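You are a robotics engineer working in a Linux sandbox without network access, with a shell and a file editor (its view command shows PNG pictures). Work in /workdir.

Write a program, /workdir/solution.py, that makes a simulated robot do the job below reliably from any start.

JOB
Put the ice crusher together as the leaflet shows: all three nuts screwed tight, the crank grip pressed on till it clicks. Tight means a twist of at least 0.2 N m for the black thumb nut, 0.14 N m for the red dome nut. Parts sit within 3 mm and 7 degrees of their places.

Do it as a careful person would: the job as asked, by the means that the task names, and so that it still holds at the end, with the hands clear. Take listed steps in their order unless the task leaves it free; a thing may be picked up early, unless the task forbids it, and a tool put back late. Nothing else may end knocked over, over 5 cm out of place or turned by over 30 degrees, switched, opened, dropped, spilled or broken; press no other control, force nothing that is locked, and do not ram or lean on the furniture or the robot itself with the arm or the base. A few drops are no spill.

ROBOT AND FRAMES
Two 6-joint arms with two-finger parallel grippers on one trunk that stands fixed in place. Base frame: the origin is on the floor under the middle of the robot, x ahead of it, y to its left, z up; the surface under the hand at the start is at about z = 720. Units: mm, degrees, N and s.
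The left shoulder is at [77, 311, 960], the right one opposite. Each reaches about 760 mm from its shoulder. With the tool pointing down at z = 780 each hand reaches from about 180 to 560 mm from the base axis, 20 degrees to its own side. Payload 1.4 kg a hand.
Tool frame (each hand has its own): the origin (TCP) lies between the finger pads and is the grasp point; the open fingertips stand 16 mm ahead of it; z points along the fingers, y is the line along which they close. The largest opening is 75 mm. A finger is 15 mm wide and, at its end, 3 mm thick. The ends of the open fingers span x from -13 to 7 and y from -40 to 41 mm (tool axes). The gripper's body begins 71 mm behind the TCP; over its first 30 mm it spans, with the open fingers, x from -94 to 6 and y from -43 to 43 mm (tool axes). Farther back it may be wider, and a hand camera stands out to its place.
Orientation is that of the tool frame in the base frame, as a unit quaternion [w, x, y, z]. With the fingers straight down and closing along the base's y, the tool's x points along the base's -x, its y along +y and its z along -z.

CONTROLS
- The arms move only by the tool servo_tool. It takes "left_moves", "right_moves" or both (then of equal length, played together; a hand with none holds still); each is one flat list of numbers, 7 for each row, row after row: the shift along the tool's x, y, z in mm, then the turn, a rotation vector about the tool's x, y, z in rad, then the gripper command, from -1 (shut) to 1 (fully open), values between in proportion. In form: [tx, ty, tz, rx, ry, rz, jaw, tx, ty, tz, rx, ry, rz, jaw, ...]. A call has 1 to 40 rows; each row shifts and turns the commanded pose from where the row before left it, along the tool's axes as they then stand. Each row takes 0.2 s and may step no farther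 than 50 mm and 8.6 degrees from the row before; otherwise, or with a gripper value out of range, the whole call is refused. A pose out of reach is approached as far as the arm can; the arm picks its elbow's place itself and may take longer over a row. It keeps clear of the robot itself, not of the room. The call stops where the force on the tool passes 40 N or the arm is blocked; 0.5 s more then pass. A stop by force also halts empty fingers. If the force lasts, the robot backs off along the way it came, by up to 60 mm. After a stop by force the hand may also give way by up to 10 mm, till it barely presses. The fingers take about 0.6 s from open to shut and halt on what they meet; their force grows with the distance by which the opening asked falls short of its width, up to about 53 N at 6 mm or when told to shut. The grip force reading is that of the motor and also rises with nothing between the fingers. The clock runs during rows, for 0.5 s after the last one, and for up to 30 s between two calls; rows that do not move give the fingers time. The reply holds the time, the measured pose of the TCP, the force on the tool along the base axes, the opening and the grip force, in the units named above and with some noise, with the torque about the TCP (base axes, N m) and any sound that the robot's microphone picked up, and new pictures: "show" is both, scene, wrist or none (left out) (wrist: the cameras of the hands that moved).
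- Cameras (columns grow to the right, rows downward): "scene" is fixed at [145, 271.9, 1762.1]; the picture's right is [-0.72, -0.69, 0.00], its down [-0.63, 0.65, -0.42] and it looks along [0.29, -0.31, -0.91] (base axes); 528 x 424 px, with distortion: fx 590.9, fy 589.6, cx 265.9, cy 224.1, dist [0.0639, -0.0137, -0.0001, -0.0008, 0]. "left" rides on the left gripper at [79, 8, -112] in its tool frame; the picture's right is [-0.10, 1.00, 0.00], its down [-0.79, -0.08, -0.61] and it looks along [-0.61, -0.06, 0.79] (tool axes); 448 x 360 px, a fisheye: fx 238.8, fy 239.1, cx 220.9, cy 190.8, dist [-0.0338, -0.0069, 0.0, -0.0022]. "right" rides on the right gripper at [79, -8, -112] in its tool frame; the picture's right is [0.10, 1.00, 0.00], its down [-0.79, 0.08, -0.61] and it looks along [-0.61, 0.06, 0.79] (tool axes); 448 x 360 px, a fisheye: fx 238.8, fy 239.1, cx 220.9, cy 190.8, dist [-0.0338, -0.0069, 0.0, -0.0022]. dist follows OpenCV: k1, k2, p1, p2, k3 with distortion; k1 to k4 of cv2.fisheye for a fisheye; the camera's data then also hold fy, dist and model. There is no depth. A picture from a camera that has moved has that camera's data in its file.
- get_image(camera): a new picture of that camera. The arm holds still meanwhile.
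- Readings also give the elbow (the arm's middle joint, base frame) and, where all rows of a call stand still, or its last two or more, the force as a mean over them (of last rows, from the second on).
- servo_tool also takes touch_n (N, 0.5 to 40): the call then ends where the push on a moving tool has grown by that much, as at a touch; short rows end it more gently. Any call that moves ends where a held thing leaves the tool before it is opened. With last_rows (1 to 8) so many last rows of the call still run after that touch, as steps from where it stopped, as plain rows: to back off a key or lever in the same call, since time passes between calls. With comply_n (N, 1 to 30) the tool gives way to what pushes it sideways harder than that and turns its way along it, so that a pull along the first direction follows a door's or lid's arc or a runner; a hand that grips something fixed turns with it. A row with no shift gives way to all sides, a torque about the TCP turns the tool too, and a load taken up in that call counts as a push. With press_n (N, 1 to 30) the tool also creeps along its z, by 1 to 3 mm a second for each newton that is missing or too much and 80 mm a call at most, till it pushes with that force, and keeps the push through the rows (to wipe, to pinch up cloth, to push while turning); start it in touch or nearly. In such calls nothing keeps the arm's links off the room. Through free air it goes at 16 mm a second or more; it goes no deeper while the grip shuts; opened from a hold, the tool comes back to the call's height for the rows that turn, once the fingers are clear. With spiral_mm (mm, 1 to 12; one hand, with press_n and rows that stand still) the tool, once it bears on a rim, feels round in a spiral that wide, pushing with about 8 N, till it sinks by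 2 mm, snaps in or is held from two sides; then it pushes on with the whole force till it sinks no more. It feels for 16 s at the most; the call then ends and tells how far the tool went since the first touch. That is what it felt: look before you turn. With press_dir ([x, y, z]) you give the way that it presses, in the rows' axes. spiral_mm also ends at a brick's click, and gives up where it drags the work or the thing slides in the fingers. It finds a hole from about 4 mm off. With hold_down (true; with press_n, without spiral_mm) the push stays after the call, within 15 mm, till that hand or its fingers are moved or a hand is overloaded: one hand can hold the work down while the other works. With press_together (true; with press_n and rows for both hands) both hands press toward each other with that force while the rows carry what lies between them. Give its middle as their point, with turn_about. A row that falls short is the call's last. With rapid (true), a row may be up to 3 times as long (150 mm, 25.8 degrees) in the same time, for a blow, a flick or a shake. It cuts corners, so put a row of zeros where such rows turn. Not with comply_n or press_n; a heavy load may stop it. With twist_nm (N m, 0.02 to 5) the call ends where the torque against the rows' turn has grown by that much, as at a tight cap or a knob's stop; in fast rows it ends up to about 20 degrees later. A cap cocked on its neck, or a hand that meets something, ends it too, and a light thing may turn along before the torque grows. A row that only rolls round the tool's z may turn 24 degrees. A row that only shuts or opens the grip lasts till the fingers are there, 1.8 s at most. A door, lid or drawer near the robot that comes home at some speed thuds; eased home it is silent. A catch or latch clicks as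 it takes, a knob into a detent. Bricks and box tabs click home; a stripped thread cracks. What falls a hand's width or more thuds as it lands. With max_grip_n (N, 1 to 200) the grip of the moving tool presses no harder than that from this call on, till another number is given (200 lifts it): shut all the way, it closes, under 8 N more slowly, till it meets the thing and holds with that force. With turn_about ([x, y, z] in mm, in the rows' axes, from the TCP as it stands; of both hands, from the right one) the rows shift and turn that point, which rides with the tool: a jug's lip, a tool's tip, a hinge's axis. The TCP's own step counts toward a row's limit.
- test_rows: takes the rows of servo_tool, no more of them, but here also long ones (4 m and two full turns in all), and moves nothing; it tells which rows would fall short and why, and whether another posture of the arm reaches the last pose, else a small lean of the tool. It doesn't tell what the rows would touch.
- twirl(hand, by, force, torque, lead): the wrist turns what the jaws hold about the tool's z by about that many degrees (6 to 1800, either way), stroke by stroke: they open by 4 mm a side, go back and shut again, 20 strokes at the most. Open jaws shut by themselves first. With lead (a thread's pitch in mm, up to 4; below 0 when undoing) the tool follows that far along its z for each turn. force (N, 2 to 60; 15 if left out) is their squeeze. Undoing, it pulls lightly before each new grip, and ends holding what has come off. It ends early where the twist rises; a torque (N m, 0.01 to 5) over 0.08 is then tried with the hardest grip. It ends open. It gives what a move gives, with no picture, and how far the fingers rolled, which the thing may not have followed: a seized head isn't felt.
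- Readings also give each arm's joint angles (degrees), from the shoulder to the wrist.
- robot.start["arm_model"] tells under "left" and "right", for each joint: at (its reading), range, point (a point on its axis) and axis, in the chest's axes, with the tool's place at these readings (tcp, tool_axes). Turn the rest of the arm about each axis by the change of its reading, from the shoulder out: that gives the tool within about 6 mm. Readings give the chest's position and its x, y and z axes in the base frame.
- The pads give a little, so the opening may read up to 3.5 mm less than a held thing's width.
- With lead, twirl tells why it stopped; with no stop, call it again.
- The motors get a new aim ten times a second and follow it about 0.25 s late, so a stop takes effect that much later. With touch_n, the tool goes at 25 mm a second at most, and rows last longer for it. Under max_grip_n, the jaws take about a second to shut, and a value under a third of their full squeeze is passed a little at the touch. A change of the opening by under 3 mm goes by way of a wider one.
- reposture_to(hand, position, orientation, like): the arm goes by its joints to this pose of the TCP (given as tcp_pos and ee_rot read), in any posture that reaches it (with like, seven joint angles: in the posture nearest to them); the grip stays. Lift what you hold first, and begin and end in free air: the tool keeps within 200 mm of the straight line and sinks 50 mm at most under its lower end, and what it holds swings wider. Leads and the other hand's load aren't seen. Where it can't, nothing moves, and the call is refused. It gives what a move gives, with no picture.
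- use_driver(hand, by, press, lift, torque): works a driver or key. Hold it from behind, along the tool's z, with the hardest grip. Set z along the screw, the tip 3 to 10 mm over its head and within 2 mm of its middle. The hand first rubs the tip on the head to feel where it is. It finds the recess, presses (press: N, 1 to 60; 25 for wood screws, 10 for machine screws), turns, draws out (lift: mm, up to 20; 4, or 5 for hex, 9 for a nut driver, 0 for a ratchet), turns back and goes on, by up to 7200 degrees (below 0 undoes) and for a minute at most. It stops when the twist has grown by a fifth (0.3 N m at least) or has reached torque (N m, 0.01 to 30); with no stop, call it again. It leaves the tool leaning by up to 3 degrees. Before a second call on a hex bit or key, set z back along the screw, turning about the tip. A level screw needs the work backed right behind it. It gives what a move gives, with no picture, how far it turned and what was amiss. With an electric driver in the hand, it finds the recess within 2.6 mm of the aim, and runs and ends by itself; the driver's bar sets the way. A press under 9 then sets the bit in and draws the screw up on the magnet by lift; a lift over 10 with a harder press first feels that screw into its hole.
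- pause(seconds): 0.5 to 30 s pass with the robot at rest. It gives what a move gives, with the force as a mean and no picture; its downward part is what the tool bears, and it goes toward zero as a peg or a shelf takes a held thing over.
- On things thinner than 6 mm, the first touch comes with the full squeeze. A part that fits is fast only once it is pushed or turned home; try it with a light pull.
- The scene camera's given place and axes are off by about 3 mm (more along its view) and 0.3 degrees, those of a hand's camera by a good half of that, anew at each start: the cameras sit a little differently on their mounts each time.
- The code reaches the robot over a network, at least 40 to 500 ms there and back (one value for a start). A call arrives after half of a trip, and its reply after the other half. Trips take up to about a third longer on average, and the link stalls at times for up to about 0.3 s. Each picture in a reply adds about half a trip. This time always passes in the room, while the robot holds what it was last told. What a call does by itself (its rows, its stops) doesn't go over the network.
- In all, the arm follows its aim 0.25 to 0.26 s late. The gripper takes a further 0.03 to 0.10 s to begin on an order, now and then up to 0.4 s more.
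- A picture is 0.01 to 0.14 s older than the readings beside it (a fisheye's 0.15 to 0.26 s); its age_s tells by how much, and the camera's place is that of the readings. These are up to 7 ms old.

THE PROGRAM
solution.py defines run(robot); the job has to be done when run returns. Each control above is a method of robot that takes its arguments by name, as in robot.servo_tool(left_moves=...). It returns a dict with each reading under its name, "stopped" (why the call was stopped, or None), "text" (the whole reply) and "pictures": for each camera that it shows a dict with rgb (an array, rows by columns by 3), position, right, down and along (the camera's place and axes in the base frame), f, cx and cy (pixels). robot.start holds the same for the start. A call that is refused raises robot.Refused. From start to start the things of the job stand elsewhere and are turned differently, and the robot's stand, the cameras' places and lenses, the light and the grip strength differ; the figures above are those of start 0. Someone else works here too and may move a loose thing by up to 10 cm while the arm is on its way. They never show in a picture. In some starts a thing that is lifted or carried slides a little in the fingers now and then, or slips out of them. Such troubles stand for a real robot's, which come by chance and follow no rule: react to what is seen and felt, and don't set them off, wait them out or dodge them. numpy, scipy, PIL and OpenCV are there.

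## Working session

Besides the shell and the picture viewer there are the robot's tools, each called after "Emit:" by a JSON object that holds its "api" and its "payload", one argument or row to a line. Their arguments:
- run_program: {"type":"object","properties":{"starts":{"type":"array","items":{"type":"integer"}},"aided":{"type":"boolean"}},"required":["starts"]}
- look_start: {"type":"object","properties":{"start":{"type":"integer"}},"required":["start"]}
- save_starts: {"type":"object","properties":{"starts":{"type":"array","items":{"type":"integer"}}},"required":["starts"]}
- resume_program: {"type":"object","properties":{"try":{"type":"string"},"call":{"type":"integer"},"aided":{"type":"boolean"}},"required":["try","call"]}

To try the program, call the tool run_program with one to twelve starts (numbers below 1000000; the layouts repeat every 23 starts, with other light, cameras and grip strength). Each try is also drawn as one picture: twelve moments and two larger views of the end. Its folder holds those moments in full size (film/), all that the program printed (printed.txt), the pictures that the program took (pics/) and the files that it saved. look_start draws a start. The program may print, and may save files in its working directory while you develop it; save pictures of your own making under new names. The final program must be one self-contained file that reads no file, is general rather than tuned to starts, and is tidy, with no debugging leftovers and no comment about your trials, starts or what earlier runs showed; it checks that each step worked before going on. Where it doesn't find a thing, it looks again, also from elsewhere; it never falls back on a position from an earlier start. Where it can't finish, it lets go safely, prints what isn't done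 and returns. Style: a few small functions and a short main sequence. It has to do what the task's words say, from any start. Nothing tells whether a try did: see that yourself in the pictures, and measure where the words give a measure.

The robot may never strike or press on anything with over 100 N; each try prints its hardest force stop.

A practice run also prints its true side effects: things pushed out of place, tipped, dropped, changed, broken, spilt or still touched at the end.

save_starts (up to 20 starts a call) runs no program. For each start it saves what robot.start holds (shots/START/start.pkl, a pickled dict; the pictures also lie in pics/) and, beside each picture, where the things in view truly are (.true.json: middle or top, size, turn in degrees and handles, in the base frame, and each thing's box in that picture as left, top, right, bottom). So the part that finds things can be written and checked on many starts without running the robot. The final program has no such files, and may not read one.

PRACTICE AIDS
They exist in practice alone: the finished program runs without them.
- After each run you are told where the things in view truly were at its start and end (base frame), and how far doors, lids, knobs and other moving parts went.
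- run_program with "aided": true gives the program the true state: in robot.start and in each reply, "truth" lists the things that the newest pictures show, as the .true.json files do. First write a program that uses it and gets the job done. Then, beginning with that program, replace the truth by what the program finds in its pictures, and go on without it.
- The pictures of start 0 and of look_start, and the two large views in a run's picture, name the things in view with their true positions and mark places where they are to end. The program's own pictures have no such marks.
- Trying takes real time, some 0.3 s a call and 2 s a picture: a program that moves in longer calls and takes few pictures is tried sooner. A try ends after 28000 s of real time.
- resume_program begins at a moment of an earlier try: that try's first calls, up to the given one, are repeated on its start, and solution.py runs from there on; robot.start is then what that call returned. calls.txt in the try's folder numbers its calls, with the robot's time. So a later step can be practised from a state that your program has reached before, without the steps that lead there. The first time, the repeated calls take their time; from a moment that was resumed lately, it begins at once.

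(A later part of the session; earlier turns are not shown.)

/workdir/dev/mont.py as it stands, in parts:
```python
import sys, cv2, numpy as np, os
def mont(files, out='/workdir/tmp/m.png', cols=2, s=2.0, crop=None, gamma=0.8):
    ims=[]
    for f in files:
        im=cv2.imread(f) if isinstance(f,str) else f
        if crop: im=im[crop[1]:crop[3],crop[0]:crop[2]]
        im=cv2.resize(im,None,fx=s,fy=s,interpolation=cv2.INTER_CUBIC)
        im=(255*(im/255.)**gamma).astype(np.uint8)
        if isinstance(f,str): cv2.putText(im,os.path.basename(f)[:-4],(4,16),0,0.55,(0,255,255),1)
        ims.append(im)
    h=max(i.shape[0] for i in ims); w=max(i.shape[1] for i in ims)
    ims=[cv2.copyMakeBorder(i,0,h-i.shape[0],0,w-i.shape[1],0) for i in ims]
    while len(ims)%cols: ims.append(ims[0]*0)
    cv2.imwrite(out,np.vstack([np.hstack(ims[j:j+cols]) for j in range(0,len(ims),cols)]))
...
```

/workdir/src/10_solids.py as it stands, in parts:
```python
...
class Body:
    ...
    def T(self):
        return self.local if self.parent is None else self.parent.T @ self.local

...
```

Emit:
{"api": "run_program", "payload": {
  "starts": [46,47,48,49,50,51,52,53,54,55,56,57]
}}

```text
start 46: the program ran to its end; ended at 1943 s after 919 calls; force stops 0; side effects: none; picture: runs/037_start46/film.png
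truly, at the start (base frame, mm): crusher stand middle [482.0, 14.0, 803.0], turned -90.0 degrees; steel catch cup middle [540.0, 184.0, 763.0], turned 3.0 degrees; red mill housing middle [467.0, 259.0, 792.0], turned 0.0 degrees; brass bush middle [618.0, 175.0, 726.0], turned -36.0 degrees; toothed ring middle [326.0, 73.0, 748.0], turned 4.0 degrees; toothed rotor middle [596.0, 11.0, 769.0], turned -100.0 degrees; white hopper middle [467.0, -231.0, 754.0], turned 0.0 degrees; blue hopper lid middle [347.0, -151.0, 741.0], turned 180.0 degrees; crank arm middle [263.0, -52.0, 738.0], turned 124.0 degrees; black thumb nut middle [333.0, -17.0, 736.0], turned -151.0 degrees; black thumb nut middle [427.0, 160.0, 736.0], turned 49.0 degrees; red dome nut middle [236.0, -173.0, 730.0], turned 64.0 degrees; black crank grip middle [587.0, 120.0, 737.0], turned -174.0 degrees; crusher parts board middle [422.0, 14.0, 724.0], turned -90.0 degrees; teal t-shirt middle [490.0, 478.0, 734.0]; folded teal t-shirt middle [402.0, -485.0, 749.0], turned 1.0 degrees
truly, at the end (base frame, mm): crusher stand middle [482.0, 14.0, 803.0], turned -90.0 degrees; steel catch cup middle [482.0, 14.0, 779.0], turned 4.0 degrees; red mill housing middle [481.0, 14.0, 882.0], turned -90.0 degrees; white hopper middle [482.0, 14.0, 878.0], turned 90.0 degrees; blue hopper lid middle [481.0, 15.0, 909.0], turned -157.0 degrees; crank arm middle [481.0, 45.0, 935.0], turned 89.0 degrees; black thumb nut middle [482.0, -64.0, 872.0], turned 148.0 degrees; black thumb nut middle [482.0, 92.0, 872.0], turned 7.0 degrees; red dome nut middle [481.0, 14.0, 946.0], turned 124.0 degrees; black crank grip middle [482.0, 79.0, 950.0], turned -169.0 degrees; folded teal t-shirt middle [402.0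, -485.0, 749.0], turned 1.0 degrees; folded teal t-shirt middle [397.0, -467.0, 729.0], turned -1.0 degrees; teal t-shirt middle [490.0, 478.0, 734.0]
The ice crusher is put together.

start 47: the program ran to its end; ended at 1924 s after 898 calls; force stops 0; side effects: none; picture: runs/037_start47/film.png
truly, at the start (base frame, mm): crusher stand middle [482.0, -36.0, 803.0], turned -90.0 degrees; steel catch cup middle [333.0, 194.0, 763.0], turned 16.0 degrees; red mill housing middle [467.0, 209.0, 792.0], turned 0.0 degrees; brass bush middle [472.0, 149.0, 735.0], turned 129.0 degrees; toothed ring middle [287.0, 351.0, 739.0], turned 69.0 degrees; toothed rotor middle [529.0, 115.0, 778.0], turned 99.0 degrees; white hopper middle [467.0, -281.0, 754.0], turned 0.0 degrees; blue hopper lid middle [300.0, -187.0, 741.0], turned 19.0 degrees; crank arm middle [278.0, -45.0, 740.0], turned 154.0 degrees; black thumb nut middle [606.0, -154.0, 728.0], turned -31.0 degrees; black thumb nut middle [611.0, -36.0, 728.0], turned 95.0 degrees; red dome nut middle [391.0, -105.0, 739.0], turned -17.0 degrees; black crank grip middle [407.0, 42.0, 746.0], turned -128.0 degrees; crusher parts board middle [422.0, -36.0, 724.0], turned -90.0 degrees; teal t-shirt middle [490.0, 428.0, 734.0]
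truly, at the end (base frame, mm): crusher stand middle [482.0, -36.0, 803.0], turned -90.0 degrees; steel catch cup middle [482.0, -36.0, 779.0], turned -29.0 degrees; red mill housing middle [481.0, -36.0, 882.0], turned -90.0 degrees; white hopper middle [481.0, -36.0, 878.0], turned 90.0 degrees; blue hopper lid middle [481.0, -36.0, 909.0], turned 49.0 degrees; crank arm middle [481.0, -5.0, 935.0], turned 90.0 degrees; black thumb nut middle [482.0, -114.0, 872.0], turned -44.0 degrees; black thumb nut middle [482.0, 42.0, 872.0], turned 93.0 degrees; red dome nut middle [481.0, -36.0, 946.0], turned -17.0 degrees; black crank grip middle [481.0, 28.0, 950.0], turned 178.0 degrees; folded teal t-shirt middle [402.0, -535.0, 749.0], turned 1.0 degrees; folded teal t-shirt middle [397.0, -517.0, 729.0], turned -1.0 degrees; teal t-shirt middle [490.0, 428.0, 734.0]
The ice crusher is put together.

start 48: the program ran to its end; ended at 1876 s after 915 calls; force stops 0; side effects: none; picture: runs/037_start48/film.png
truly, at the start (base frame, mm): crusher stand middle [482.0, 14.0, 803.0], turned -90.0 degrees; steel catch cup middle [368.0, 166.0, 763.0], turned 3.0 degrees; red mill housing middle [467.0, 259.0, 792.0], turned 0.0 degrees; brass bush middle [273.0, 115.0, 735.0], turned 26.0 degrees; toothed ring middle [246.0, 271.0, 744.0], turned 2.0 degrees; toothed rotor middle [489.0, 172.0, 778.0], turned -53.0 degrees; white hopper middle [467.0, -231.0, 754.0], turned 0.0 degrees; blue hopper lid middle [299.0, -148.0, 741.0], turned -6.0 degrees; crank arm middle [375.0, 83.0, 740.0], turned -1.0 degrees; black thumb nut middle [444.0, -116.0, 736.0], turned -61.0 degrees; black thumb nut middle [380.0, -143.0, 736.0], turned 24.0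 degrees; red dome nut middle [308.0, -22.0, 739.0], turned 169.0 degrees; black crank grip middle [600.0, -62.0, 737.0], turned -51.0 degrees; crusher parts board middle [422.0, 14.0, 724.0], turned -90.0 degrees; folded teal t-shirt middle [402.0, -485.0, 749.0], turned 1.0 degrees; folded teal t-shirt middle [397.0, -467.0, 729.0], turned -1.0 degrees
truly, at the end (base frame, mm): crusher stand middle [482.0, 14.0, 803.0], turned -90.0 degrees; steel catch cup middle [482.0, 13.0, 779.0], turned -12.0 degrees; red mill housing middle [481.0, 13.0, 882.0], turned -90.0 degrees; toothed rotor middle [481.0, 13.0, 886.0], turned -83.0 degrees; white hopper middle [481.0, 13.0, 878.0], turned 90.0 degrees; blue hopper lid middle [480.0, 13.0, 909.0], turned 29.0 degrees; crank arm middle [482.0, -18.0, 935.0], turned -88.0 degrees; black thumb nut middle [482.0, 92.0, 872.0], turned -135.0 degrees; black thumb nut middle [482.0, -64.0, 872.0], turned -1.0 degrees; red dome nut middle [481.0, 13.0, 946.0], turned -162.0 degrees; black crank grip middle [484.0, -51.0, 950.0], turned -65.0 degrees; folded teal t-shirt middle [402.0, -485.0, 749.0], turned 1.0 degrees; folded teal t-shirt middle [397.0, -467.0, 729.0], turned -1.0 degrees; teal t-shirt middle [490.0, 478.0, 734.0]
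The ice crusher is put together.

start 49: the program ran to its end; ended at 1728 s after 891 calls; force stops 0; side effects: none; picture: runs/037_start49/film.png
truly, at the start (base frame, mm): crusher stand middle [457.0, -366.0, 803.0], turned -135.0 degrees; steel catch cup middle [504.0, -180.0, 763.0], turned -123.0 degrees; red mill housing middle [651.0, -273.0, 792.0], turned 142.0 degrees; brass bush middle [395.0, -280.0, 735.0], turned 68.0 degrees; toothed ring middle [509.0, -58.0, 748.0], turned 99.0 degrees; toothed rotor middle [442.0, -237.0, 778.0], turned 15.0 degrees; white hopper middle [350.0, -527.0, 754.0], turned -32.0 degrees; blue hopper lid middle [245.0, -387.0, 741.0], turned 135.0 degrees; crank arm middle [315.0, -223.0, 740.0], turned 145.0 degrees; black thumb nut middle [350.0, -330.0, 736.0], turned 146.0 degrees; black thumb nut middle [565.0, -469.0, 728.0], turned -65.0 degrees; red dome nut middle [178.0, -371.0, 739.0], turned 116.0 degrees; black crank grip middle [397.0, -89.0, 737.0], turned -135.0 degrees; crusher parts board middle [415.0, -324.0, 724.0], turned -135.0 degrees
truly, at the end (base frame, mm): crusher stand middle [457.0, -366.0, 803.0], turned -135.0 degrees; steel catch cup middle [456.0, -366.0, 779.0], turned -168.0 degrees; red mill housing middle [456.0, -366.0, 882.0], turned 45.0 degrees; toothed ring middle [455.0, -366.0, 842.0], turned 54.0 degrees; white hopper middle [456.0, -366.0, 878.0], turned 45.0 degrees; blue hopper lid middle [455.0, -366.0, 909.0], turned -152.0 degrees; crank arm middle [434.0, -387.0, 935.0], turned -136.0 degrees; black thumb nut middle [512.0, -311.0, 872.0], turned 145.0 degrees; black thumb nut middle [402.0, -421.0, 872.0], turned -107.0 degrees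; red dome nut middle [456.0, -366.0, 946.0], turned 40.0 degrees; black crank grip middle [410.0, -410.0, 950.0], turned -177.0 degrees; crusher parts board middle [415.0, -324.0, 724.0], turned -135.0 degrees; folded teal t-shirt middle [48.0, -662.0, 749.0], turned -44.0 degrees; folded teal t-shirt middle [56.0, -646.0, 729.0], turned -46.0 degrees; leaflet middle [643.0, -606.0, 853.0], turned -137.0 degrees
The ice crusher is put together.

start 50: the program ran to its end; ended at 2647 s after 1116 calls; force stops 0; side effects: none; picture: runs/037_start50/film.png
truly, at the start (base frame, mm): crusher stand middle [501.0, 22.0, 803.0], turned -113.0 degrees; steel catch cup middle [283.0, 193.0, 763.0], turned -95.0 degrees; red mill housing middle [417.0, 259.0, 792.0], turned 0.0 degrees; brass bush middle [572.0, 176.0, 726.0], turned 69.0 degrees; toothed ring middle [203.0, 279.0, 745.0], turned 139.0 degrees; toothed rotor middle [467.0, 169.0, 778.0], turned 180.0 degrees; white hopper middle [417.0, -231.0, 754.0], turned 0.0 degrees; blue hopper lid middle [340.0, -95.0, 741.0], turned 1.0 degrees; crank arm middle [360.0, 84.0, 740.0], turned 117.0 degrees; black thumb nut middle [187.0, -95.0, 728.0], turned -169.0 degrees; black thumb nut middle [208.0, 43.0, 732.0], turned 89.0 degrees; red dome nut middle [189.0, -228.0, 730.0], turned 129.0 degrees; black crank grip middle [203.0, 119.0, 737.0], turned 75.0 degrees; crusher parts board middle [372.0, 14.0, 724.0], turned -90.0 degrees; folded teal t-shirt middle [352.0, -485.0, 749.0], turned 1.0 degrees; folded teal t-shirt middle [347.0, -467.0, 729.0], turned -1.0 degrees
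truly, at the end (base frame, mm): crusher stand middle [436.0, 58.0, 803.0], turned -89.0 degrees; steel catch cup middle [436.0, 59.0, 779.0], turned -79.0 degrees; red mill housing middle [435.0, 59.0, 882.0], turned -89.0 degrees; white hopper middle [436.0, 59.0, 878.0], turned 91.0 degrees; blue hopper lid middle [436.0, 59.0, 909.0], turned 33.0 degrees; crank arm middle [435.0, 89.0, 935.0], turned 90.0 degrees; black thumb nut middle [438.0, -20.0, 872.0], turned -136.0 degrees; black thumb nut middle [434.0, 136.0, 872.0], turned -87.0 degrees; red dome nut middle [435.0, 59.0, 946.0], turned -96.0 degrees; black crank grip middle [435.0, 122.0, 950.0], turned 9.0 degrees; folded teal t-shirt middle [352.0, -485.0, 749.0], turned 1.0 degrees; folded teal t-shirt middle [347.0, -467.0, 729.0], turned -1.0 degrees; teal t-shirt middle [440.0, 478.0, 734.0]
The ice crusher is put together.

start 51: the program ran to its end; ended at 1367 s after 780 calls; force stops 0; side effects: none; picture: runs/037_start51/film.png
truly, at the start (base frame, mm): crusher stand middle [482.0, 14.0, 803.0], turned -90.0 degrees; steel catch cup middle [597.0, 96.0, 758.0], turned 79.0 degrees; red mill housing middle [467.0, 259.0, 792.0], turned 0.0 degrees; brass bush middle [333.0, -64.0, 735.0], turned 111.0 degrees; toothed ring middle [247.0, 221.0, 744.0], turned 2.0 degrees; toothed rotor middle [401.0, 181.0, 778.0], turned -98.0 degrees; white hopper middle [467.0, -231.0, 754.0], turned 0.0 degrees; blue hopper lid middle [347.0, -151.0, 741.0], turned 180.0 degrees; crank arm middle [301.0, -24.0, 740.0], turned -176.0 degrees; black thumb nut middle [609.0, 175.0, 728.0], turned 76.0 degrees; black thumb nut middle [235.0, -118.0, 727.0], turned -122.0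 degrees; red dome nut middle [252.0, -209.0, 730.0], turned 78.0 degrees; black crank grip middle [309.0, 87.0, 746.0], turned -108.0 degrees; crusher parts board middle [422.0, 14.0, 724.0], turned -90.0 degrees; folded teal t-shirt middle [402.0, -485.0, 749.0], turned 1.0 degrees; folded teal t-shirt middle [397.0, -467.0, 729.0], turned -1.0 degrees
truly, at the end (base frame, mm): crusher stand middle [482.0, 14.0, 803.0], turned -90.0 degrees; steel catch cup middle [483.0, 14.0, 779.0], turned 79.0 degrees; red mill housing middle [481.0, 14.0, 882.0], turned -90.0 degrees; toothed rotor middle [482.0, 14.0, 886.0], turned -113.0 degrees; white hopper middle [482.0, 15.0, 878.0], turned 90.0 degrees; blue hopper lid middle [347.0, -151.0, 741.0], turned 180.0 degrees; crank arm middle [301.0, -24.0, 740.0], turned -176.0 degrees; black thumb nut middle [686.0, 235.0, 728.0], turned 70.0 degrees; black thumb nut middle [235.0, -118.0, 727.0], turned -122.0 degrees; red dome nut middle [252.0, -209.0, 730.0], turned 78.0 degrees; black crank grip middle [309.0, 87.0, 746.0], turned -108.0 degrees; folded teal t-shirt middle [402.0, -485.0, 749.0], turned 1.0 degrees; folded teal t-shirt middle [397.0, -467.0, 729.0], turned -1.0 degrees; teal t-shirt middle [490.0, 478.0, 734.0]
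Setback: the nut is not where it should be.
Setback: the nut is nowhere to be seen.
Setback: the nut is nowhere to be seen.
Setback: the nut is nowhere to be seen.
Setback: the nut is nowhere to be seen.
Setback: the nut is nowhere to be seen.
Setback: the nut is nowhere to be seen.
Setback: the nut is nowhere to be seen.
Setback: the nut is nowhere to be seen.
Stopped: the nut could not be fitted. Not done: nut, nut, lid, crank, dome, grip.

start 52: the program ran to its end; ended at 1993 s after 926 calls; force stops 0; side effects: none; picture: runs/037_start52/film.png
truly, at the start (base frame, mm): crusher stand middle [457.0, -366.0, 803.0], turned -135.0 degrees; steel catch cup middle [548.0, -209.0, 763.0], turned -67.0 degrees; red mill housing middle [620.0, -182.0, 792.0], turned -45.0 degrees; brass bush middle [362.0, -361.0, 735.0], turned 118.0 degrees; toothed ring middle [583.0, 17.0, 739.0], turned 147.0 degrees; toothed rotor middle [615.0, -254.0, 778.0], turned 121.0 degrees; white hopper middle [273.0, -529.0, 754.0], turned -45.0 degrees; blue hopper lid middle [245.0, -387.0, 741.0], turned 135.0 degrees; crank arm middle [408.0, -157.0, 740.0], turned -96.0 degrees; black thumb nut middle [467.0, -497.0, 730.0], turned 30.0 degrees; black thumb nut middle [424.0, -281.0, 736.0], turned -138.0 degrees; red dome nut middle [210.0, -290.0, 730.0], turned -150.0 degrees; black crank grip middle [460.0, -14.0, 737.0], turned 33.0 degrees; crusher parts board middle [415.0, -324.0, 724.0], turned -135.0 degrees; folded teal t-shirt middle [48.0, -662.0, 749.0], turned -44.0 degrees; folded teal t-shirt middle [56.0, -646.0, 729.0], turned -46.0 degrees
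truly, at the end (base frame, mm): crusher stand middle [457.0, -367.0, 803.0], turned -135.0 degrees; steel catch cup middle [457.0, -366.0, 779.0], turned -112.0 degrees; red mill housing middle [456.0, -367.0, 882.0], turned -135.0 degrees; brass bush middle [456.0, -367.0, 831.0], turned -157.0 degrees; toothed ring middle [456.0, -367.0, 842.0], turned 103.0 degrees; toothed rotor middle [457.0, -367.0, 886.0], turned 104.0 degrees; white hopper middle [457.0, -368.0, 878.0], turned 45.0 degrees; blue hopper lid middle [457.0, -368.0, 912.0], turned -144.0 degrees; crank arm middle [436.0, -389.0, 935.0], turned -133.0 degrees; black thumb nut middle [402.0, -422.0, 872.0], turned 16.0 degrees; black thumb nut middle [513.0, -312.0, 872.0], turned -167.0 degrees; red dome nut middle [456.0, -367.0, 946.0], turned -166.0 degrees; black crank grip middle [413.0, -413.0, 950.0], turned 0.0 degrees; crusher parts board middle [415.0, -324.0, 724.0], turned -135.0 degrees; folded teal t-shirt middle [48.0, -662.0, 749.0], turned -44.0 degrees; folded teal t-shirt middle [56.0, -646.0, 729.0], turned -46.0 degrees
Setback: the lid does not sit right.
The ice crusher is put together.

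start 53: the program ran to its end; ended at 1669 s after 823 calls; force stops 0; side effects: none; picture: runs/037_start53/film.png
truly, at the start (base frame, mm): crusher stand middle [457.0, -296.0, 803.0], turned -135.0 degrees; steel catch cup middle [585.0, -185.0, 763.0], turned 70.0 degrees; red mill housing middle [620.0, -112.0, 792.0], turned -45.0 degrees; brass bush middle [325.0, -146.0, 735.0], turned 141.0 degrees; toothed ring middle [403.0, -23.0, 745.0], turned 4.0 degrees; toothed rotor middle [603.0, -323.0, 769.0], turned 53.0 degrees; white hopper middle [273.0, -458.0, 754.0], turned -45.0 degrees; blue hopper lid middle [245.0, -317.0, 741.0], turned 135.0 degrees; crank arm middle [354.0, -113.0, 740.0], turned -47.0 degrees; black thumb nut middle [400.0, -206.0, 736.0], turned -100.0 degrees; black thumb nut middle [521.0, -410.0, 728.0], turned -84.0 degrees; red dome nut middle [350.0, -267.0, 739.0], turned -100.0 degrees; black crank grip middle [195.0, -265.0, 746.0], turned 50.0 degrees; crusher parts board middle [415.0, -253.0, 724.0], turned -135.0 degrees; leaflet middle [629.0, -498.0, 853.0], turned -137.0 degrees; folded teal t-shirt middle [48.0, -591.0, 749.0], turned -44.0 degrees
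truly, at the end (base frame, mm): crusher stand middle [457.0, -295.0, 803.0], turned -135.0 degrees; steel catch cup middle [457.0, -295.0, 779.0], turned 70.0 degrees; red mill housing middle [456.0, -295.0, 882.0], turned -135.0 degrees; white hopper middle [456.0, -295.0, 878.0], turned 45.0 degrees; blue hopper lid middle [455.0, -295.0, 909.0], turned -135.0 degrees; crank arm middle [433.0, -316.0, 935.0], turned -137.0 degrees; black thumb nut middle [512.0, -240.0, 872.0], turned -131.0 degrees; black thumb nut middle [402.0, -350.0, 872.0], turned -112.0 degrees; red dome nut middle [456.0, -295.0, 946.0], turned -101.0 degrees; black crank grip middle [409.0, -339.0, 950.0], turned 42.0 degrees; folded teal t-shirt middle [48.0, -591.0, 749.0], turned -44.0 degrees; folded teal t-shirt middle [56.0, -576.0, 729.0], turned -46.0 degrees; crusher parts board middle [414.0, -253.0, 724.0], turned -135.0 degrees; leaflet middle [629.0, -498.0, 853.0], turned -137.0 degrees; teal t-shirt middle [289.0, -832.0, 733.0]
The ice crusher is put together.

start 54: the program ran to its end; ended at 1669 s after 810 calls; force stops 0; side effects: none; picture: runs/037_start54/film.png
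truly, at the start (base frame, mm): crusher stand middle [428.0, -124.0, 803.0], turned 49.0 degrees; steel catch cup middle [427.0, 130.0, 763.0], turned -144.0 degrees; red mill housing middle [590.0, -24.0, 792.0], turned 132.0 degrees; brass bush middle [393.0, 200.0, 726.0], turned 131.0 degrees; toothed ring middle [466.0, 247.0, 745.0], turned 82.0 degrees; toothed rotor middle [274.0, 15.0, 778.0], turned -156.0 degrees; white hopper middle [238.0, -281.0, 754.0], turned -45.0 degrees; blue hopper lid middle [210.0, -140.0, 741.0], turned 135.0 degrees; crank arm middle [349.0, -28.0, 740.0], turned 118.0 degrees; black thumb nut middle [360.0, -383.0, 728.0], turned -109.0 degrees; black thumb nut middle [173.0, -20.0, 728.0], turned 146.0 degrees; red dome nut middle [426.0, -258.0, 735.0], turned -160.0 degrees; black crank grip middle [568.0, -158.0, 737.0], turned 100.0 degrees; crusher parts board middle [379.0, -76.0, 724.0], turned -135.0 degrees; leaflet middle [607.0, -341.0, 853.0], turned -136.0 degrees; folded teal t-shirt middle [12.0, -415.0, 749.0], turned -44.0 degrees
truly, at the end (base frame, mm): crusher stand middle [428.0, -124.0, 803.0], turned 49.0 degrees; steel catch cup middle [429.0, -123.0, 779.0], turned -152.0 degrees; red mill housing middle [428.0, -124.0, 882.0], turned 49.0 degrees; toothed rotor middle [428.0, -123.0, 886.0], turned -139.0 degrees; white hopper middle [428.0, -124.0, 878.0], turned 49.0 degrees; blue hopper lid middle [210.0, -140.0, 741.0], turned 135.0 degrees; crank arm middle [350.0, -28.0, 740.0], turned 118.0 degrees; black thumb nut middle [360.0, -383.0, 728.0], turned -109.0 degrees; black thumb nut middle [479.0, -65.0, 872.0], turned -177.0 degrees; red dome nut middle [426.0, -258.0, 735.0],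 turned -160.0 degrees; black crank grip middle [289.0, -59.0, 740.0], turned 172.0 degrees; teal t-shirt middle [254.0, -655.0, 733.0]; folded teal t-shirt middle [12.0, -415.0, 749.0], turned -44.0 degrees; folded teal t-shirt middle [21.0, -399.0, 729.0], turned -46.0 degrees; leaflet middle [607.0, -341.0, 853.0], turned -136.0 degrees
Setback: the rotor has slipped out.
Setback: the hopper has missed the studs.
Setback: the nut is not where it should be.
Setback: the fingers missed the nut.
Setback: the fingers missed the nut.
Setback: the fingers missed the nut.
Setback: the fingers missed the nut.
Setback: the fingers missed the nut.
Setback: the fingers missed the nut.
Setback: the fingers missed the nut.
Setback: the fingers missed the nut.
Stopped: the nut could not be fitted. Not done: nut, lid, crank, dome, grip.

start 55: the program ran to its end; ended at 1774 s after 860 calls; force stops 0; side effects: none; picture: runs/037_start55/film.png
truly, at the start (base frame, mm): crusher stand middle [482.0, -36.0, 803.0], turned -90.0 degrees; steel catch cup middle [397.0, 124.0, 763.0], turned 180.0 degrees; red mill housing middle [467.0, 209.0, 792.0], turned 0.0 degrees; brass bush middle [399.0, -15.0, 735.0], turned -8.0 degrees; toothed ring middle [314.0, 204.0, 748.0], turned 180.0 degrees; toothed rotor middle [346.0, 127.0, 778.0], turned 69.0 degrees; white hopper middle [467.0, -281.0, 754.0], turned 0.0 degrees; blue hopper lid middle [318.0, -121.0, 741.0], turned 22.0 degrees; crank arm middle [314.0, 18.0, 740.0], turned -100.0 degrees; black thumb nut middle [591.0, -107.0, 728.0], turned 34.0 degrees; black thumb nut middle [236.0, 39.0, 728.0], turned -57.0 degrees; red dome nut middle [276.0, -228.0, 739.0], turned -28.0 degrees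; black crank grip middle [241.0, 210.0, 737.0], turned -147.0 degrees; crusher parts board middle [422.0, -36.0, 724.0], turned -90.0 degrees; folded teal t-shirt middle [402.0, -535.0, 749.0], turned 1.0 degrees; folded teal t-shirt middle [397.0, -517.0, 729.0], turned -1.0 degrees
truly, at the end (base frame, mm): crusher stand middle [482.0, -37.0, 803.0], turned -90.0 degrees; steel catch cup middle [482.0, -37.0, 779.0], turned 150.0 degrees; red mill housing middle [481.0, -36.0, 882.0], turned -90.0 degrees; toothed rotor middle [481.0, -36.0, 886.0], turned 85.0 degrees; white hopper middle [481.0, -37.0, 878.0], turned 90.0 degrees; blue hopper lid middle [480.0, -37.0, 909.0], turned 35.0 degrees; crank arm middle [481.0, -67.0, 935.0], turned -91.0 degrees; black thumb nut middle [482.0, 41.0, 872.0], turned 49.0 degrees; black thumb nut middle [482.0, -115.0, 872.0], turned -143.0 degrees; red dome nut middle [481.0, -36.0, 946.0], turned 2.0 degrees; black crank grip middle [480.0, -100.0, 950.0], turned 161.0 degrees; folded teal t-shirt middle [402.0, -535.0, 749.0], turned 1.0 degrees; folded teal t-shirt middle [397.0, -517.0, 729.0], turned -1.0 degrees; teal t-shirt middle [490.0, 428.0, 734.0]
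Setback: the ring is not where it should be.
The ice crusher is put together.

start 56: the program ran to its end; ended at 2072 s after 1002 calls; force stops 0; side effects: none; picture: runs/037_start56/film.png
truly, at the start (base frame, mm): crusher stand middle [482.0, 14.0, 803.0], turned -90.0 degrees; steel catch cup middle [246.0, 156.0, 758.0], turned 5.0 degrees; red mill housing middle [466.0, 233.0, 792.0], turned 165.0 degrees; brass bush middle [570.0, 135.0, 735.0], turned -30.0 degrees; toothed ring middle [263.0, 312.0, 745.0], turned 44.0 degrees; toothed rotor middle [351.0, 107.0, 778.0], turned 48.0 degrees; white hopper middle [467.0, -231.0, 754.0], turned 0.0 degrees; blue hopper lid middle [347.0, -151.0, 741.0], turned -180.0 degrees; crank arm middle [330.0, -50.0, 740.0], turned -156.0 degrees; black thumb nut middle [601.0, -123.0, 728.0], turned -20.0 degrees; black thumb nut middle [594.0, 53.0, 728.0], turned 78.0 degrees; red dome nut middle [246.0, -130.0, 730.0], turned -25.0 degrees; black crank grip middle [241.0, -220.0, 737.0], turned 77.0 degrees; teal t-shirt middle [490.0, 479.0, 734.0]; folded teal t-shirt middle [402.0, -484.0, 749.0], turned 1.0 degrees; folded teal t-shirt middle [397.0, -467.0, 729.0], turned -1.0 degrees
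truly, at the end (base frame, mm): crusher stand middle [482.0, 14.0, 803.0], turned -90.0 degrees; steel catch cup middle [483.0, 14.0, 779.0], turned -114.0 degrees; red mill housing middle [481.0, 14.0, 882.0], turned 90.0 degrees; toothed rotor middle [482.0, 15.0, 886.0], turned 86.0 degrees; white hopper middle [482.0, 13.0, 878.0], turned 90.0 degrees; blue hopper lid middle [481.0, 14.0, 909.0], turned -150.0 degrees; crank arm middle [481.0, -16.0, 935.0], turned -91.0 degrees; black thumb nut middle [482.0, -64.0, 872.0], turned -32.0 degrees; black thumb nut middle [483.0, 92.0, 872.0], turned 45.0 degrees; red dome nut middle [481.0, 14.0, 946.0], turned 66.0 degrees; black crank grip middle [480.0, -49.0, 950.0], turned 128.0 degrees; folded teal t-shirt middle [402.0, -484.0, 749.0], turned 1.0 degrees; folded teal t-shirt middle [397.0, -467.0, 729.0], turned -1.0 degrees; teal t-shirt middle [490.0, 479.0, 734.0]
The ice crusher is put together.

start 57: the program ran to its end; ended at 2249 s after 1149 calls; force stops 0; side effects: none; picture: runs/037_start57/film.png
truly, at the start (base frame, mm): crusher stand middle [582.0, 14.0, 803.0], turned -90.0 degrees; steel catch cup middle [497.0, 174.0, 763.0], turned 180.0 degrees; red mill housing middle [567.0, 259.0, 792.0], turned 0.0 degrees; brass bush middle [722.0, 97.0, 726.0], turned 147.0 degrees; toothed ring middle [384.0, 258.0, 748.0], turned 61.0 degrees; toothed rotor middle [489.0, 25.0, 778.0], turned -39.0 degrees; white hopper middle [567.0, -231.0, 754.0], turned 0.0 degrees; blue hopper lid middle [434.0, -152.0, 741.0], turned 0.0 degrees; crank arm middle [415.0, 118.0, 740.0], turned 91.0 degrees; black thumb nut middle [352.0, -27.0, 728.0], turned -140.0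 degrees; black thumb nut middle [730.0, 51.0, 728.0], turned -86.0 degrees; red dome nut middle [412.0, -246.0, 739.0], turned 180.0 degrees; black crank grip middle [336.0, -96.0, 737.0], turned 138.0 degrees; crusher parts board middle [522.0, 14.0, 724.0], turned -90.0 degrees; teal t-shirt middle [590.0, 478.0, 734.0]
truly, at the end (base frame, mm): crusher stand middle [501.0, 24.0, 803.0], turned -105.0 degrees; steel catch cup middle [501.0, 24.0, 779.0], turned 166.0 degrees; red mill housing middle [500.0, 25.0, 882.0], turned -105.0 degrees; toothed rotor middle [500.0, 25.0, 886.0], turned -45.0 degrees; white hopper middle [500.0, 23.0, 878.0], turned 75.0 degrees; blue hopper lid middle [499.0, 25.0, 909.0], turned 15.0 degrees; crank arm middle [509.0, 55.0, 935.0], turned 73.0 degrees; black thumb nut middle [521.0, 99.0, 872.0], turned -168.0 degrees; black thumb nut middle [481.0, -52.0, 872.0], turned -69.0 degrees; red dome nut middle [500.0, 25.0, 946.0], turned -149.0 degrees; black crank grip middle [519.0, 86.0, 950.0], turned 164.0 degrees; folded teal t-shirt middle [502.0, -485.0, 749.0], turned 1.0 degrees; folded teal t-shirt middle [497.0, -468.0, 729.0], turned -1.0 degrees; teal t-shirt middle [590.0, 478.0, 734.0]
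The ice crusher is put together.
```

```bash
cd /workdir; ls dev; ls runs/037_start52; ls runs/037_start52/pics | wc -l; ls runs/037_start52/pics | sed -n '1,8p'; cat runs/037_start52/pics/$(ls runs/037_start52/pics | grep json | sed -n 20p); grep -h "lid sup" runs/03[135]_*/dev.txt | grep check_seat | cut -c1-150; grep -h -B1 "check_seat.* lid sup" runs/03[135]_*/dev.txt | grep lowered | tr '\n' ' '
```

```text
__pycache__
base0.py
boxfit.py
build.py
crk.py
crk2.py
crk3.py
diag.py
ed.py
exp.py
exp2.py
harness.py
inhand.py
inhand2.py
inhand3.py
kin0.py
last.sh
lint.py
load.py
models0.py
mont.py
ovl.py
ovm.py
plan.py
plan_crank.py
plan_fall.py
plan_lying.py
probe_head.py
seg.sh
slides.py
sum.sh
t_arc.py
t_arm.py
t_arm2.py
t_board.py
t_c2.py
t_c3.py
t_c4.py
t_c5.py
t_chest.py
t_chest2.py
t_col.py
t_crank.py
t_det.py
t_det2.py
t_det3.py
t_det4.py
t_det5.py
t_det6.py
t_det7.py
t_drift.py
t_drop.py
t_finger.py
t_finger2.py
t_flank.py
t_geom.py
t_hand.py
t_hand2.py
t_hex.py
t_hex2.py
t_hex3.py
t_hex4.py
t_l.py
t_mount.py
t_near.py
t_route.py
t_sag.py
t_show.py
t_steel.py
t_stiff.py
t_surv.py
t_track.py
t_trunk.py
t_trunk2.py
t_trunk3.py
t_trunk4.py
t_v.py
t_v2.py
t_world.py
tl.py
top.py
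tr.py
tru.py
tune.py
viz.py
calls.txt
film
film.png
pics
printed.txt
solution.py
278
000_left.json
000_left.png
000_right.json
000_right.png
000_scene.json
000_scene.png
006_left.json
006_left.png
{"position": [359.3, -322.7, 905.5], "right": [0.4249, 0.9052, -0.0032], "down": [0.5116, -0.2372, 0.8259], "along": [0.7468, -0.3526, -0.5638], "f": 238.8, "cx": 220.9, "cy": 190.8, "fy": 239.1, "dist": [-0.0338, -0.0069, 0.0, -0.0022], "model": "fisheye", "age_s": 0.189}  look c371 t850 check_seat<release l lid sup 0.36 d[0.8 -0.2 -0.3 -0.2 0.0 -0.0] err[1.1 -0.2 -0.6] tilt 0/0 st 0.41[-0.2 0.4]
  look c338 t687 check_seat<release l lid sup 0.53 d[0.6 1.0 0.0 -0.3 -0.1 -0.0] err[2.3 -1.8 -0.2] tilt 0/0 st 0.56[1.4 -1.2]
  look c364 t847 check_seat<release l lid sup 0.49 d[0.5 0.2 -0.2 -0.4 0.2 -0.0] err[3.3 -5.0 -0.5] tilt 0/0 st 0.56[1.9 -4.4]
  look c458 t916 check_seat<release l lid sup 0.51 d[0.4 -0.0 0.0 -0.1 0.2 -0.0] err[-1.6 -0.5 0.0] tilt 0/0 st 0.57[-3.0 0.3]
  look c307 t714 check_seat<release l lid sup 0.52 d[0.4 0.3 -0.0 -0.1 -0.1 -0.0] err[4.2 -1.8 -0.3] tilt 0/0 st 0.61[3.1 -1.7]
  look c314 t656 check_seat<release r lid sup 0.61 d[-0.3 0.3 -0.5 -0.8 -0.5 -0.0] err[4.7 -0.6 -0.5] tilt 0/1 st 0.63[3.2 -0.8]
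  look c341 t764 check_seat<release l lid sup 0.52 d[0.1 0.3 -0.6 -0.6 0.1 -0.0] err[2.3 -1.8 -0.7] tilt 0/0 st 0.58[1.2 -1.7]
  look c523 t1255 check_seat<release l lid sup 0.60 d[0.0 -0.1 -0.4 0.0 -0.0 -0.0] err[0.5 -1.7 -0.6] tilt 0/0 st 0.62[-1.1 -0.8]
  look c378 t848 check_seat<release l lid sup 0.39 d[1.0 0.1 0.6 -0.7 1.1 -0.0] err[2.5 -4.4 0.2] tilt 0/1 st 0.52[1.9 -4.0]
  look c347 t729 check_seat<release l lid sup 0.42 d[0.3 -1.0 0.1 0.3 -0.2 -0.0] err[3.3 5.8 -0.4] tilt 0/0 st 0.48[2.8 7.9]
  look c684 t1745 check_seat<release l lid sup 0.46 d[0.1 0.2 -0.1 -0.3 -0.2 -0.0] err[4.0 -2.0 -0.2] tilt 0/1 st 0.51[3.4 -0.7]
  look c711 t1413 check_seat<release r lid sup 0.47 d[-0.1 0.9 0.3 0.2 0.2 -0.0] err[2.1 5.8 -0.1] tilt 0/0 st 0.50[0.8 5.2]
  look c665 t1536 check_seat<release l lid sup 0.43 d[0.9 -0.2 0.1 -0.6 0.5 -0.0] err[3.3 -2.0 -0.1] tilt 0/0 st 0.49[2.3 -1.6]
  look c942 t1822 check_seat<release l lid sup 0.44 d[1.0 -0.1 0.2 -0.2 0.5 -0.0] err[-0.6 -1.2 0.3] tilt 0/0 st 0.52[-1.7 -0.0]
  look c634 t1357 check_seat<release l lid sup 0.58 d[0.1 -0.1 -0.6 -0.5 0.1 -0.0] err[2.2 -2.4 -0.7] tilt 0/0 st 0.59[1.8 -2.1]
  look c728 t1527 check_seat<release r lid sup 0.64 d[0.3 -0.1 -0.7 -0.1 0.3 -0.0] err[2.2 2.9 -1.0] tilt 0/0 st 0.59[1.2 3.0]
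  look c702 t1662 check_seat<release l lid sup 0.47 d[0.7 -0.1 0.7 -0.2 0.5 -0.0] err[4.2 -0.5 0.4] tilt 0/0 st 0.51[3.8 -0.2]
  look c859 t2066 check_seat<release r lid sup 0.56 d[0.2 0.7 14.5 3.8 1.1 0.0] err[-0.5 2.2 -0.5] tilt 4/4 st 0.34[-1.5 1.7]
  look c862 t2073 check_seat<release r lid sup 0.18 d[0.0 0.4 8.7 -0.1 -0.2 0.0] err[0.9 2.5 -6.2] tilt 4/0 st 0.25[-0.9 1.3]
  look c865 t2080 check_seat<release r lid sup 0.35 d[0.6 0.2 13.2 1.8 -0.1 0.0] err[-0.7 1.3 -1.7] tilt 4/2 st 0.27[-1.2 0.5]
  look c875 t2100 check_seat<recover r lid sup 0.55 d[0.0 0.7 14.5 4.0 1.4 0.0] err[0.1 1.7 -0.5] tilt 4/4 st 0.33[-0.9 1.1]
  look c878 t2106 check_seat<recover r lid sup 0.56 d[-0.4 0.4 14.0 3.9 1.9 0.0] err[-0.0 2.1 -0.9] tilt 4/4 st 0.35[-1.3 0.4]
  look c926 t2205 check_seat<release r lid sup 0.14 d[0.0 0.2 7.5 -1.9 -3.8 -0.0] err[0.8 2.0 -7.6] tilt 5/4 st 0.20[-1.3 1.9]
  look c929 t2210 check_seat<release r lid sup 0.17 d[-0.1 0.3 8.5 0.6 -1.3 -0.0] err[0.8 1.1 -6.6] tilt 5/1 st 0.23[-0.9 1.2]
  look c932 t2217 check_seat<release r lid sup 0.54 d[-0.6 0.0 14.5 4.5 1.7 0.0] err[-0.5 1.1 -0.5] tilt 5/5 st 0.33[-1.0 0.4]
  look c940 t2233 check_seat<recover r lid sup 0.55 d[-0.5 0.2 14.8 4.8 1.4 0.0] err[-0.5 2.1 -0.1] tilt 5/5 st 0.31[-1.0 2.0]
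  look c943 t2238 check_seat<recover r lid sup 0.61 d[-0.3 0.4 14.5 4.7 1.2 0.0] err[-0.2 1.9 -0.4] tilt 5/5 st 0.36[-0.9 1.8]
  look c980 t2316 check_seat<release r lid sup 0.07 d[-0.1 0.1 7.4 -3.4 3.3 0.0] err[0.2 1.0 -7.7] tilt 4/5 st 0.18[-0.6 0.1]
  look c983 t2321 check_seat<release r lid sup 0.18 d[0.2 0.5 7.8 -1.4 -0.8 0.0] err[0.9 1.8 -7.1] tilt 4/2 st 0.25[-0.5 -0.0]
  look c986 t2328 check_seat<release r lid sup 0.38 d[0.4 0.2 13.9 1.7 0.4 0.0] err[-0.9 0.6 -1.0] tilt 4/2 st 0.27[-0.6 -0.7]
  look c996 t2348 check_seat<recover r lid sup 0.49 d[-0.1 0.7 14.1 2.8 1.5 0.0] err[-0.8 2.6 -0.9] tilt 4/3 st 0.30[-1.1 1.1]
  look c999 t2353 check_seat<recover r lid sup 0.60 d[-0.1 0.8 14.4 3.5 1.5 -0.0] err[-0.4 2.6 -0.5] tilt 4/4 st 0.37[-0.9 1.1]
  look c1040 t2440 check_seat<release r lid sup 0.26 d[-0.5 0.5 12.0 0.6 -0.5 -0.0] err[0.8 1.2 -3.1] tilt 4/1 st 0.23[-0.2 -0.6]
  look c1043 t2444 check_seat<release r lid sup 0.16 d[-0.0 0.1 6.1 -4.8 -0.2 0.0] err[0.7 1.4 -8.9] tilt 4/5 st 0.24[-0.7 0.1]
  look c1046 t2449 check_seat<release r lid sup 0.61 d[-0.1 0.8 14.4 3.6 1.3 -0.0] err[-0.3 1.9 -0.5] tilt 4/4 st 0.36[-0.8 1.0]
  look c1054 t2463 check_seat<recover r lid sup 0.55 d[-0.1 0.9 14.7 3.2 1.6 0.0] err[-0.5 2.3 -0.4] tilt 4/4 st 0.32[-0.6 1.6]
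  look c1057 t2469 check_seat<recover r lid sup 0.59 d[-0.7 0.8 14.0 3.2 1.7 -0.0] err[-0.3 1.4 -0.9] tilt 4/4 st 0.35[-0.9 0.0]
  look c1103 t2559 check_seat<release r lid sup 0.22 d[-0.6 -0.0 10.5 0.0 -1.0 -0.0] err[-0.3 3.5 -4.6] tilt 4/1 st 0.23[-0.8 1.1]
  look c1106 t2564 check_seat<release r lid sup 0.17 d[0.1 0.4 7.7 -1.3 -0.9 0.0] err[0.6 1.6 -7.2] tilt 4/2 st 0.25[-0.6 0.2]
  look c1109 t2570 check_seat<release r lid sup 0.55 d[-0.6 0.2 14.1 2.7 2.8 -0.0] err[-1.0 1.0 -0.8] tilt 4/4 st 0.34[-1.0 -0.1]
  look c1117 t2585 check_seat<recover r lid sup 0.56 d[-0.2 0.7 14.8 3.0 2.8 0.0] err[-0.8 1.2 -0.2] tilt 4/4 st 0.32[-0.6 0.6]
  look c1120 t2590 check_seat<recover r lid sup 0.27 d[0.3 0.4 11.9 0.2 -0.0 0.0] err[-0.2 0.8 -3.2] tilt 4/0 st 0.25[-0.5 -0.1]
  look c1164 t2676 check_seat<release r lid sup 0.22 d[-0.6 0.2 10.9 -0.3 -0.8 -0.0] err[-0.3 2.5 -4.2] tilt 4/1 st 0.22[-0.3 0.3]
  look c1167 t2681 check_seat<release r lid sup 0.09 d[0.1 0.4 4.9 -2.5 0.3 0.0] err[-0.5 2.5 -10.1] tilt 4/2 st 0.24[-0.8 1.3]
  look c1170 t2688 check_seat<release r lid sup 0.33 d[0.3 0.4 13.3 0.7 0.3 0.0] err[-1.4 1.0 -1.7] tilt 4/1 st 0.26[-0.6 0.2]
  look c686 t1438 check_seat<release r lid sup 0.64 d[0.5 -0.0 -0.3 -0.2 0.5 -0.0] err[-1.6 0.9 -0.4] tilt 0/1 st 0.60[-2.4 1.0]
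  look c641 t1418 check_seat<release r lid sup 0.64 d[-0.3 0.9 -0.0 -1.0 -0.3 -0.0] err[-2.8 -2.0 -0.1] tilt 0/1 st 0.66[-4.2 -2.6]
  look c595 t1302 check_seat<release r lid sup 0.62 d[-0.6 0.5 -0.5 -0.4 -0.3 -0.0] err[-6.0 5.1 -0.6] tilt 0/0 st 0.57[-5.9 4.9]
  look c605 t1370 check_seat<release l lid sup 0.37 d[0.1 0.1 0.4 -0.7 0.0 -0.0] err[1.3 -1.1 0.2] tilt 0/1 st 0.47[1.6 0.1]
  look c622 t1339 check_seat<release l lid sup 0.35 d[0.8 0.3 0.7 -0.7 0.7 -0.0] err[2.1 -1.6 0.6] tilt 0/1 st 0.42[1.9 -1.9]
  look c737 t1758 check_seat<release l lid sup 0.59 d[0.3 -0.2 -0.2 -0.2 0.2 -0.0] err[0.3 -3.1 -0.2] tilt 0/0 st 0.61[-0.5 -1.9]
  look c657 t1536 check_seat<release l lid sup 0.50 d[0.9 -0.5 -0.0 -0.1 0.1 -0.0] err[3.0 -3.6 -0.3] tilt 0/0 st 0.56[2.2 -3.1]
  look c1029 t2338 check_seat<release l lid sup 0.40 d[0.4 0.7 0.3 0.1 -0.3 -0.0] err[17.0 11.9 0.3] tilt 0/0 st 0.45[16.6 13.9]
  look c621 t1470 check_seat<release l lid sup 0.48 d[0.6 -0.2 0.0 -0.3 -0.1 -0.0] err[2.8 -0.6 -0.0] tilt 0/0 st 0.52[1.8 -0.6]
  look c781 t1569 check_seat<release l lid sup 0.44 d[-0.1 0.6 -0.0 -0.5 0.4 -0.0] err[-1.6 -3.1 -0.0] tilt 0/1 st 0.53[-3.7 -2.4]
  look c675 t1461 check_seat<release r lid sup 0.58 d[-0.3 0.8 0.3 -0.5 -0.3 -0.0] err[3.8 1.4 0.1] tilt 0/0 st 0.58[2.8 0.7]
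  look c659 t1440 check_seat<release l lid sup 0.56 d[0.9 -0.8 0.0 0.1 0.1 -0.0] err[4.2 -4.4 -0.2] tilt 0/0 st 0.58[2.8 -3.6]
  look c876 t1730 check_seat<release l lid sup 0.56 d[-0.0 0.9 0.2 -0.5 -0.1 -0.0] err[-1.1 -2.7 0.2] tilt 0/0 st 0.58[-1.8 -2.0]
  look c634 t1495 check_seat<release l lid sup 0.51 d[0.8 -0.4 -0.0 -0.3 0.1 -0.0] err[3.4 -4.0 -0.4] tilt 0/0 st 0.60[2.7 -4.3]
  look c664 t1419 check_seat<release l lid sup 0.55 d[0.5 -0.1 -0.3 -0.7 0.4 -0.0] err[3.3 -2.0 -0.4] tilt 0/1 st 0.58[1.7 -1.9]
   lowered -0.3    lowered 1.4    lowered 1.1    lowered 0.8    lowered 1.2    lowered 1.0    lowered 1.5    lowered 1.8    lowered 1.0    lowered 1.8    lowered 1.9    lowered 0.4    lowered 0.9    lowered 1.7    lowered 1.2    lowered 0.1    lowered 1.3    lowered 18.7    lowered 0.6    lowered 1.7    lowered 1.0    lowered 1.9    lowered 2.2    lowered 1.3    lowered 1.9    lowered 1.0    lowered 1.0    lowered 1.5    lowered 1.8    lowered 2.2    lowered 1.0    lowered 1.5 
```

```bash
cd /workdir && cat > dev/pm.py <<'E'
"""montage of raw pictures: pm.py run n n n [crop=x0,y0,x1,y1] [cols=] [z=]"""
import sys,glob,cv2,numpy as np
o=dict(a.split('=') for a in sys.argv if '=' in a); a=[a for a in sys.argv[1:] if '=' not in a]
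x0,y0,x1,y1=map(int,o.get('crop','0,0,448,360').split(',')); z=float(o.get('z',1)); cols=int(o.get('cols',3)); T=[]
for n in a[1:]:
    f=glob.glob(f'/workdir/runs/{a[0]}/pics/{int(n):03d}_*.png')[0]; im=cv2.resize(cv2.imread(f)[::-1,::-1][y0:y1,x0:x1],None,fx=z,fy=z,interpolation=cv2.INTER_CUBIC)
    cv2.putText(im,f.split('/')[-1][:-4],(4,16),0,.5,(0,255,255),1); T.append(im)
T+=[T[0]*0]*(-len(T)%cols); cv2.imwrite('/workdir/tmp/m.png',np.vstack([np.hstack(T[i:i+cols]) for i in range(0,len(T),cols)]))
E
python3 - <<'E'
import glob,cv2,numpy as np
for f in sorted(glob.glob('/workdir/runs/037_start52/pics/[6-9]*.png')):
    im=cv2.imread(f).astype(float); print(f.split('/')[-1][:5],int(((im[...,0]>1.8*im[...,1])&(im[...,0]>50)).sum()/100),end=' | ')
E
```

```text
600_r 0 | 603_r 55 | 608_r 61 | 623_r 61 | 631_r 65 | 646_r 66 | 663_r 66 | 677_r 56 | 680_r 0 | 683_r 0 | 690_r 0 | 693_r 0 | 699_r 0 | 703_r 4 | 706_r 0 | 710_r 4 | 713_r 57 | 717_r 65 | 728_r 47 | 731_r 48 | 734_r 42 | 737_r 46 | 760_r 48 | 780_r 49 | 799_r 49 | 819_r 49 | 848_r 41 | 851_r 39 | 854_r 0 | 856_r 0 | 862_r 0 | 865_r 32 | 868_r 34 | 879_r 35 | 899_r 34 | 915_r 35 | 930_r 34 | 942_r 35 | 955_r 35 | 964_r 32 | 967_r 40 | 970_r 36 | 972_r 40 | 982_r 35 | 985_r 41 | 
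```

```bash
cd /workdir && ls runs/037_start52/pics | grep png | sed -n '68,96p' | tr '\n' ' '; python3 dev/pm.py 037_start52 $(ls runs/037_start52/pics | grep png | cut -c1-3 | awk '$1>545 && $1<600' | tail -12) cols=4 crop=64,30,384,290 z=1.2
```

```text
407_right.png 409_right.png 415_right.png 418_right.png 421_right.png 429_right.png 433_right.png 453_right.png 473_right.png 493_right.png 517_right.png 520_right.png 522_right.png 527_right.png 530_right.png 534_right.png 545_right.png 565_right.png 568_right.png 571_right.png 578_right.png 581_right.png 584_right.png 587_right.png 590_right.png 594_right.png 596_right.png 600_right.png 603_right.png 
```

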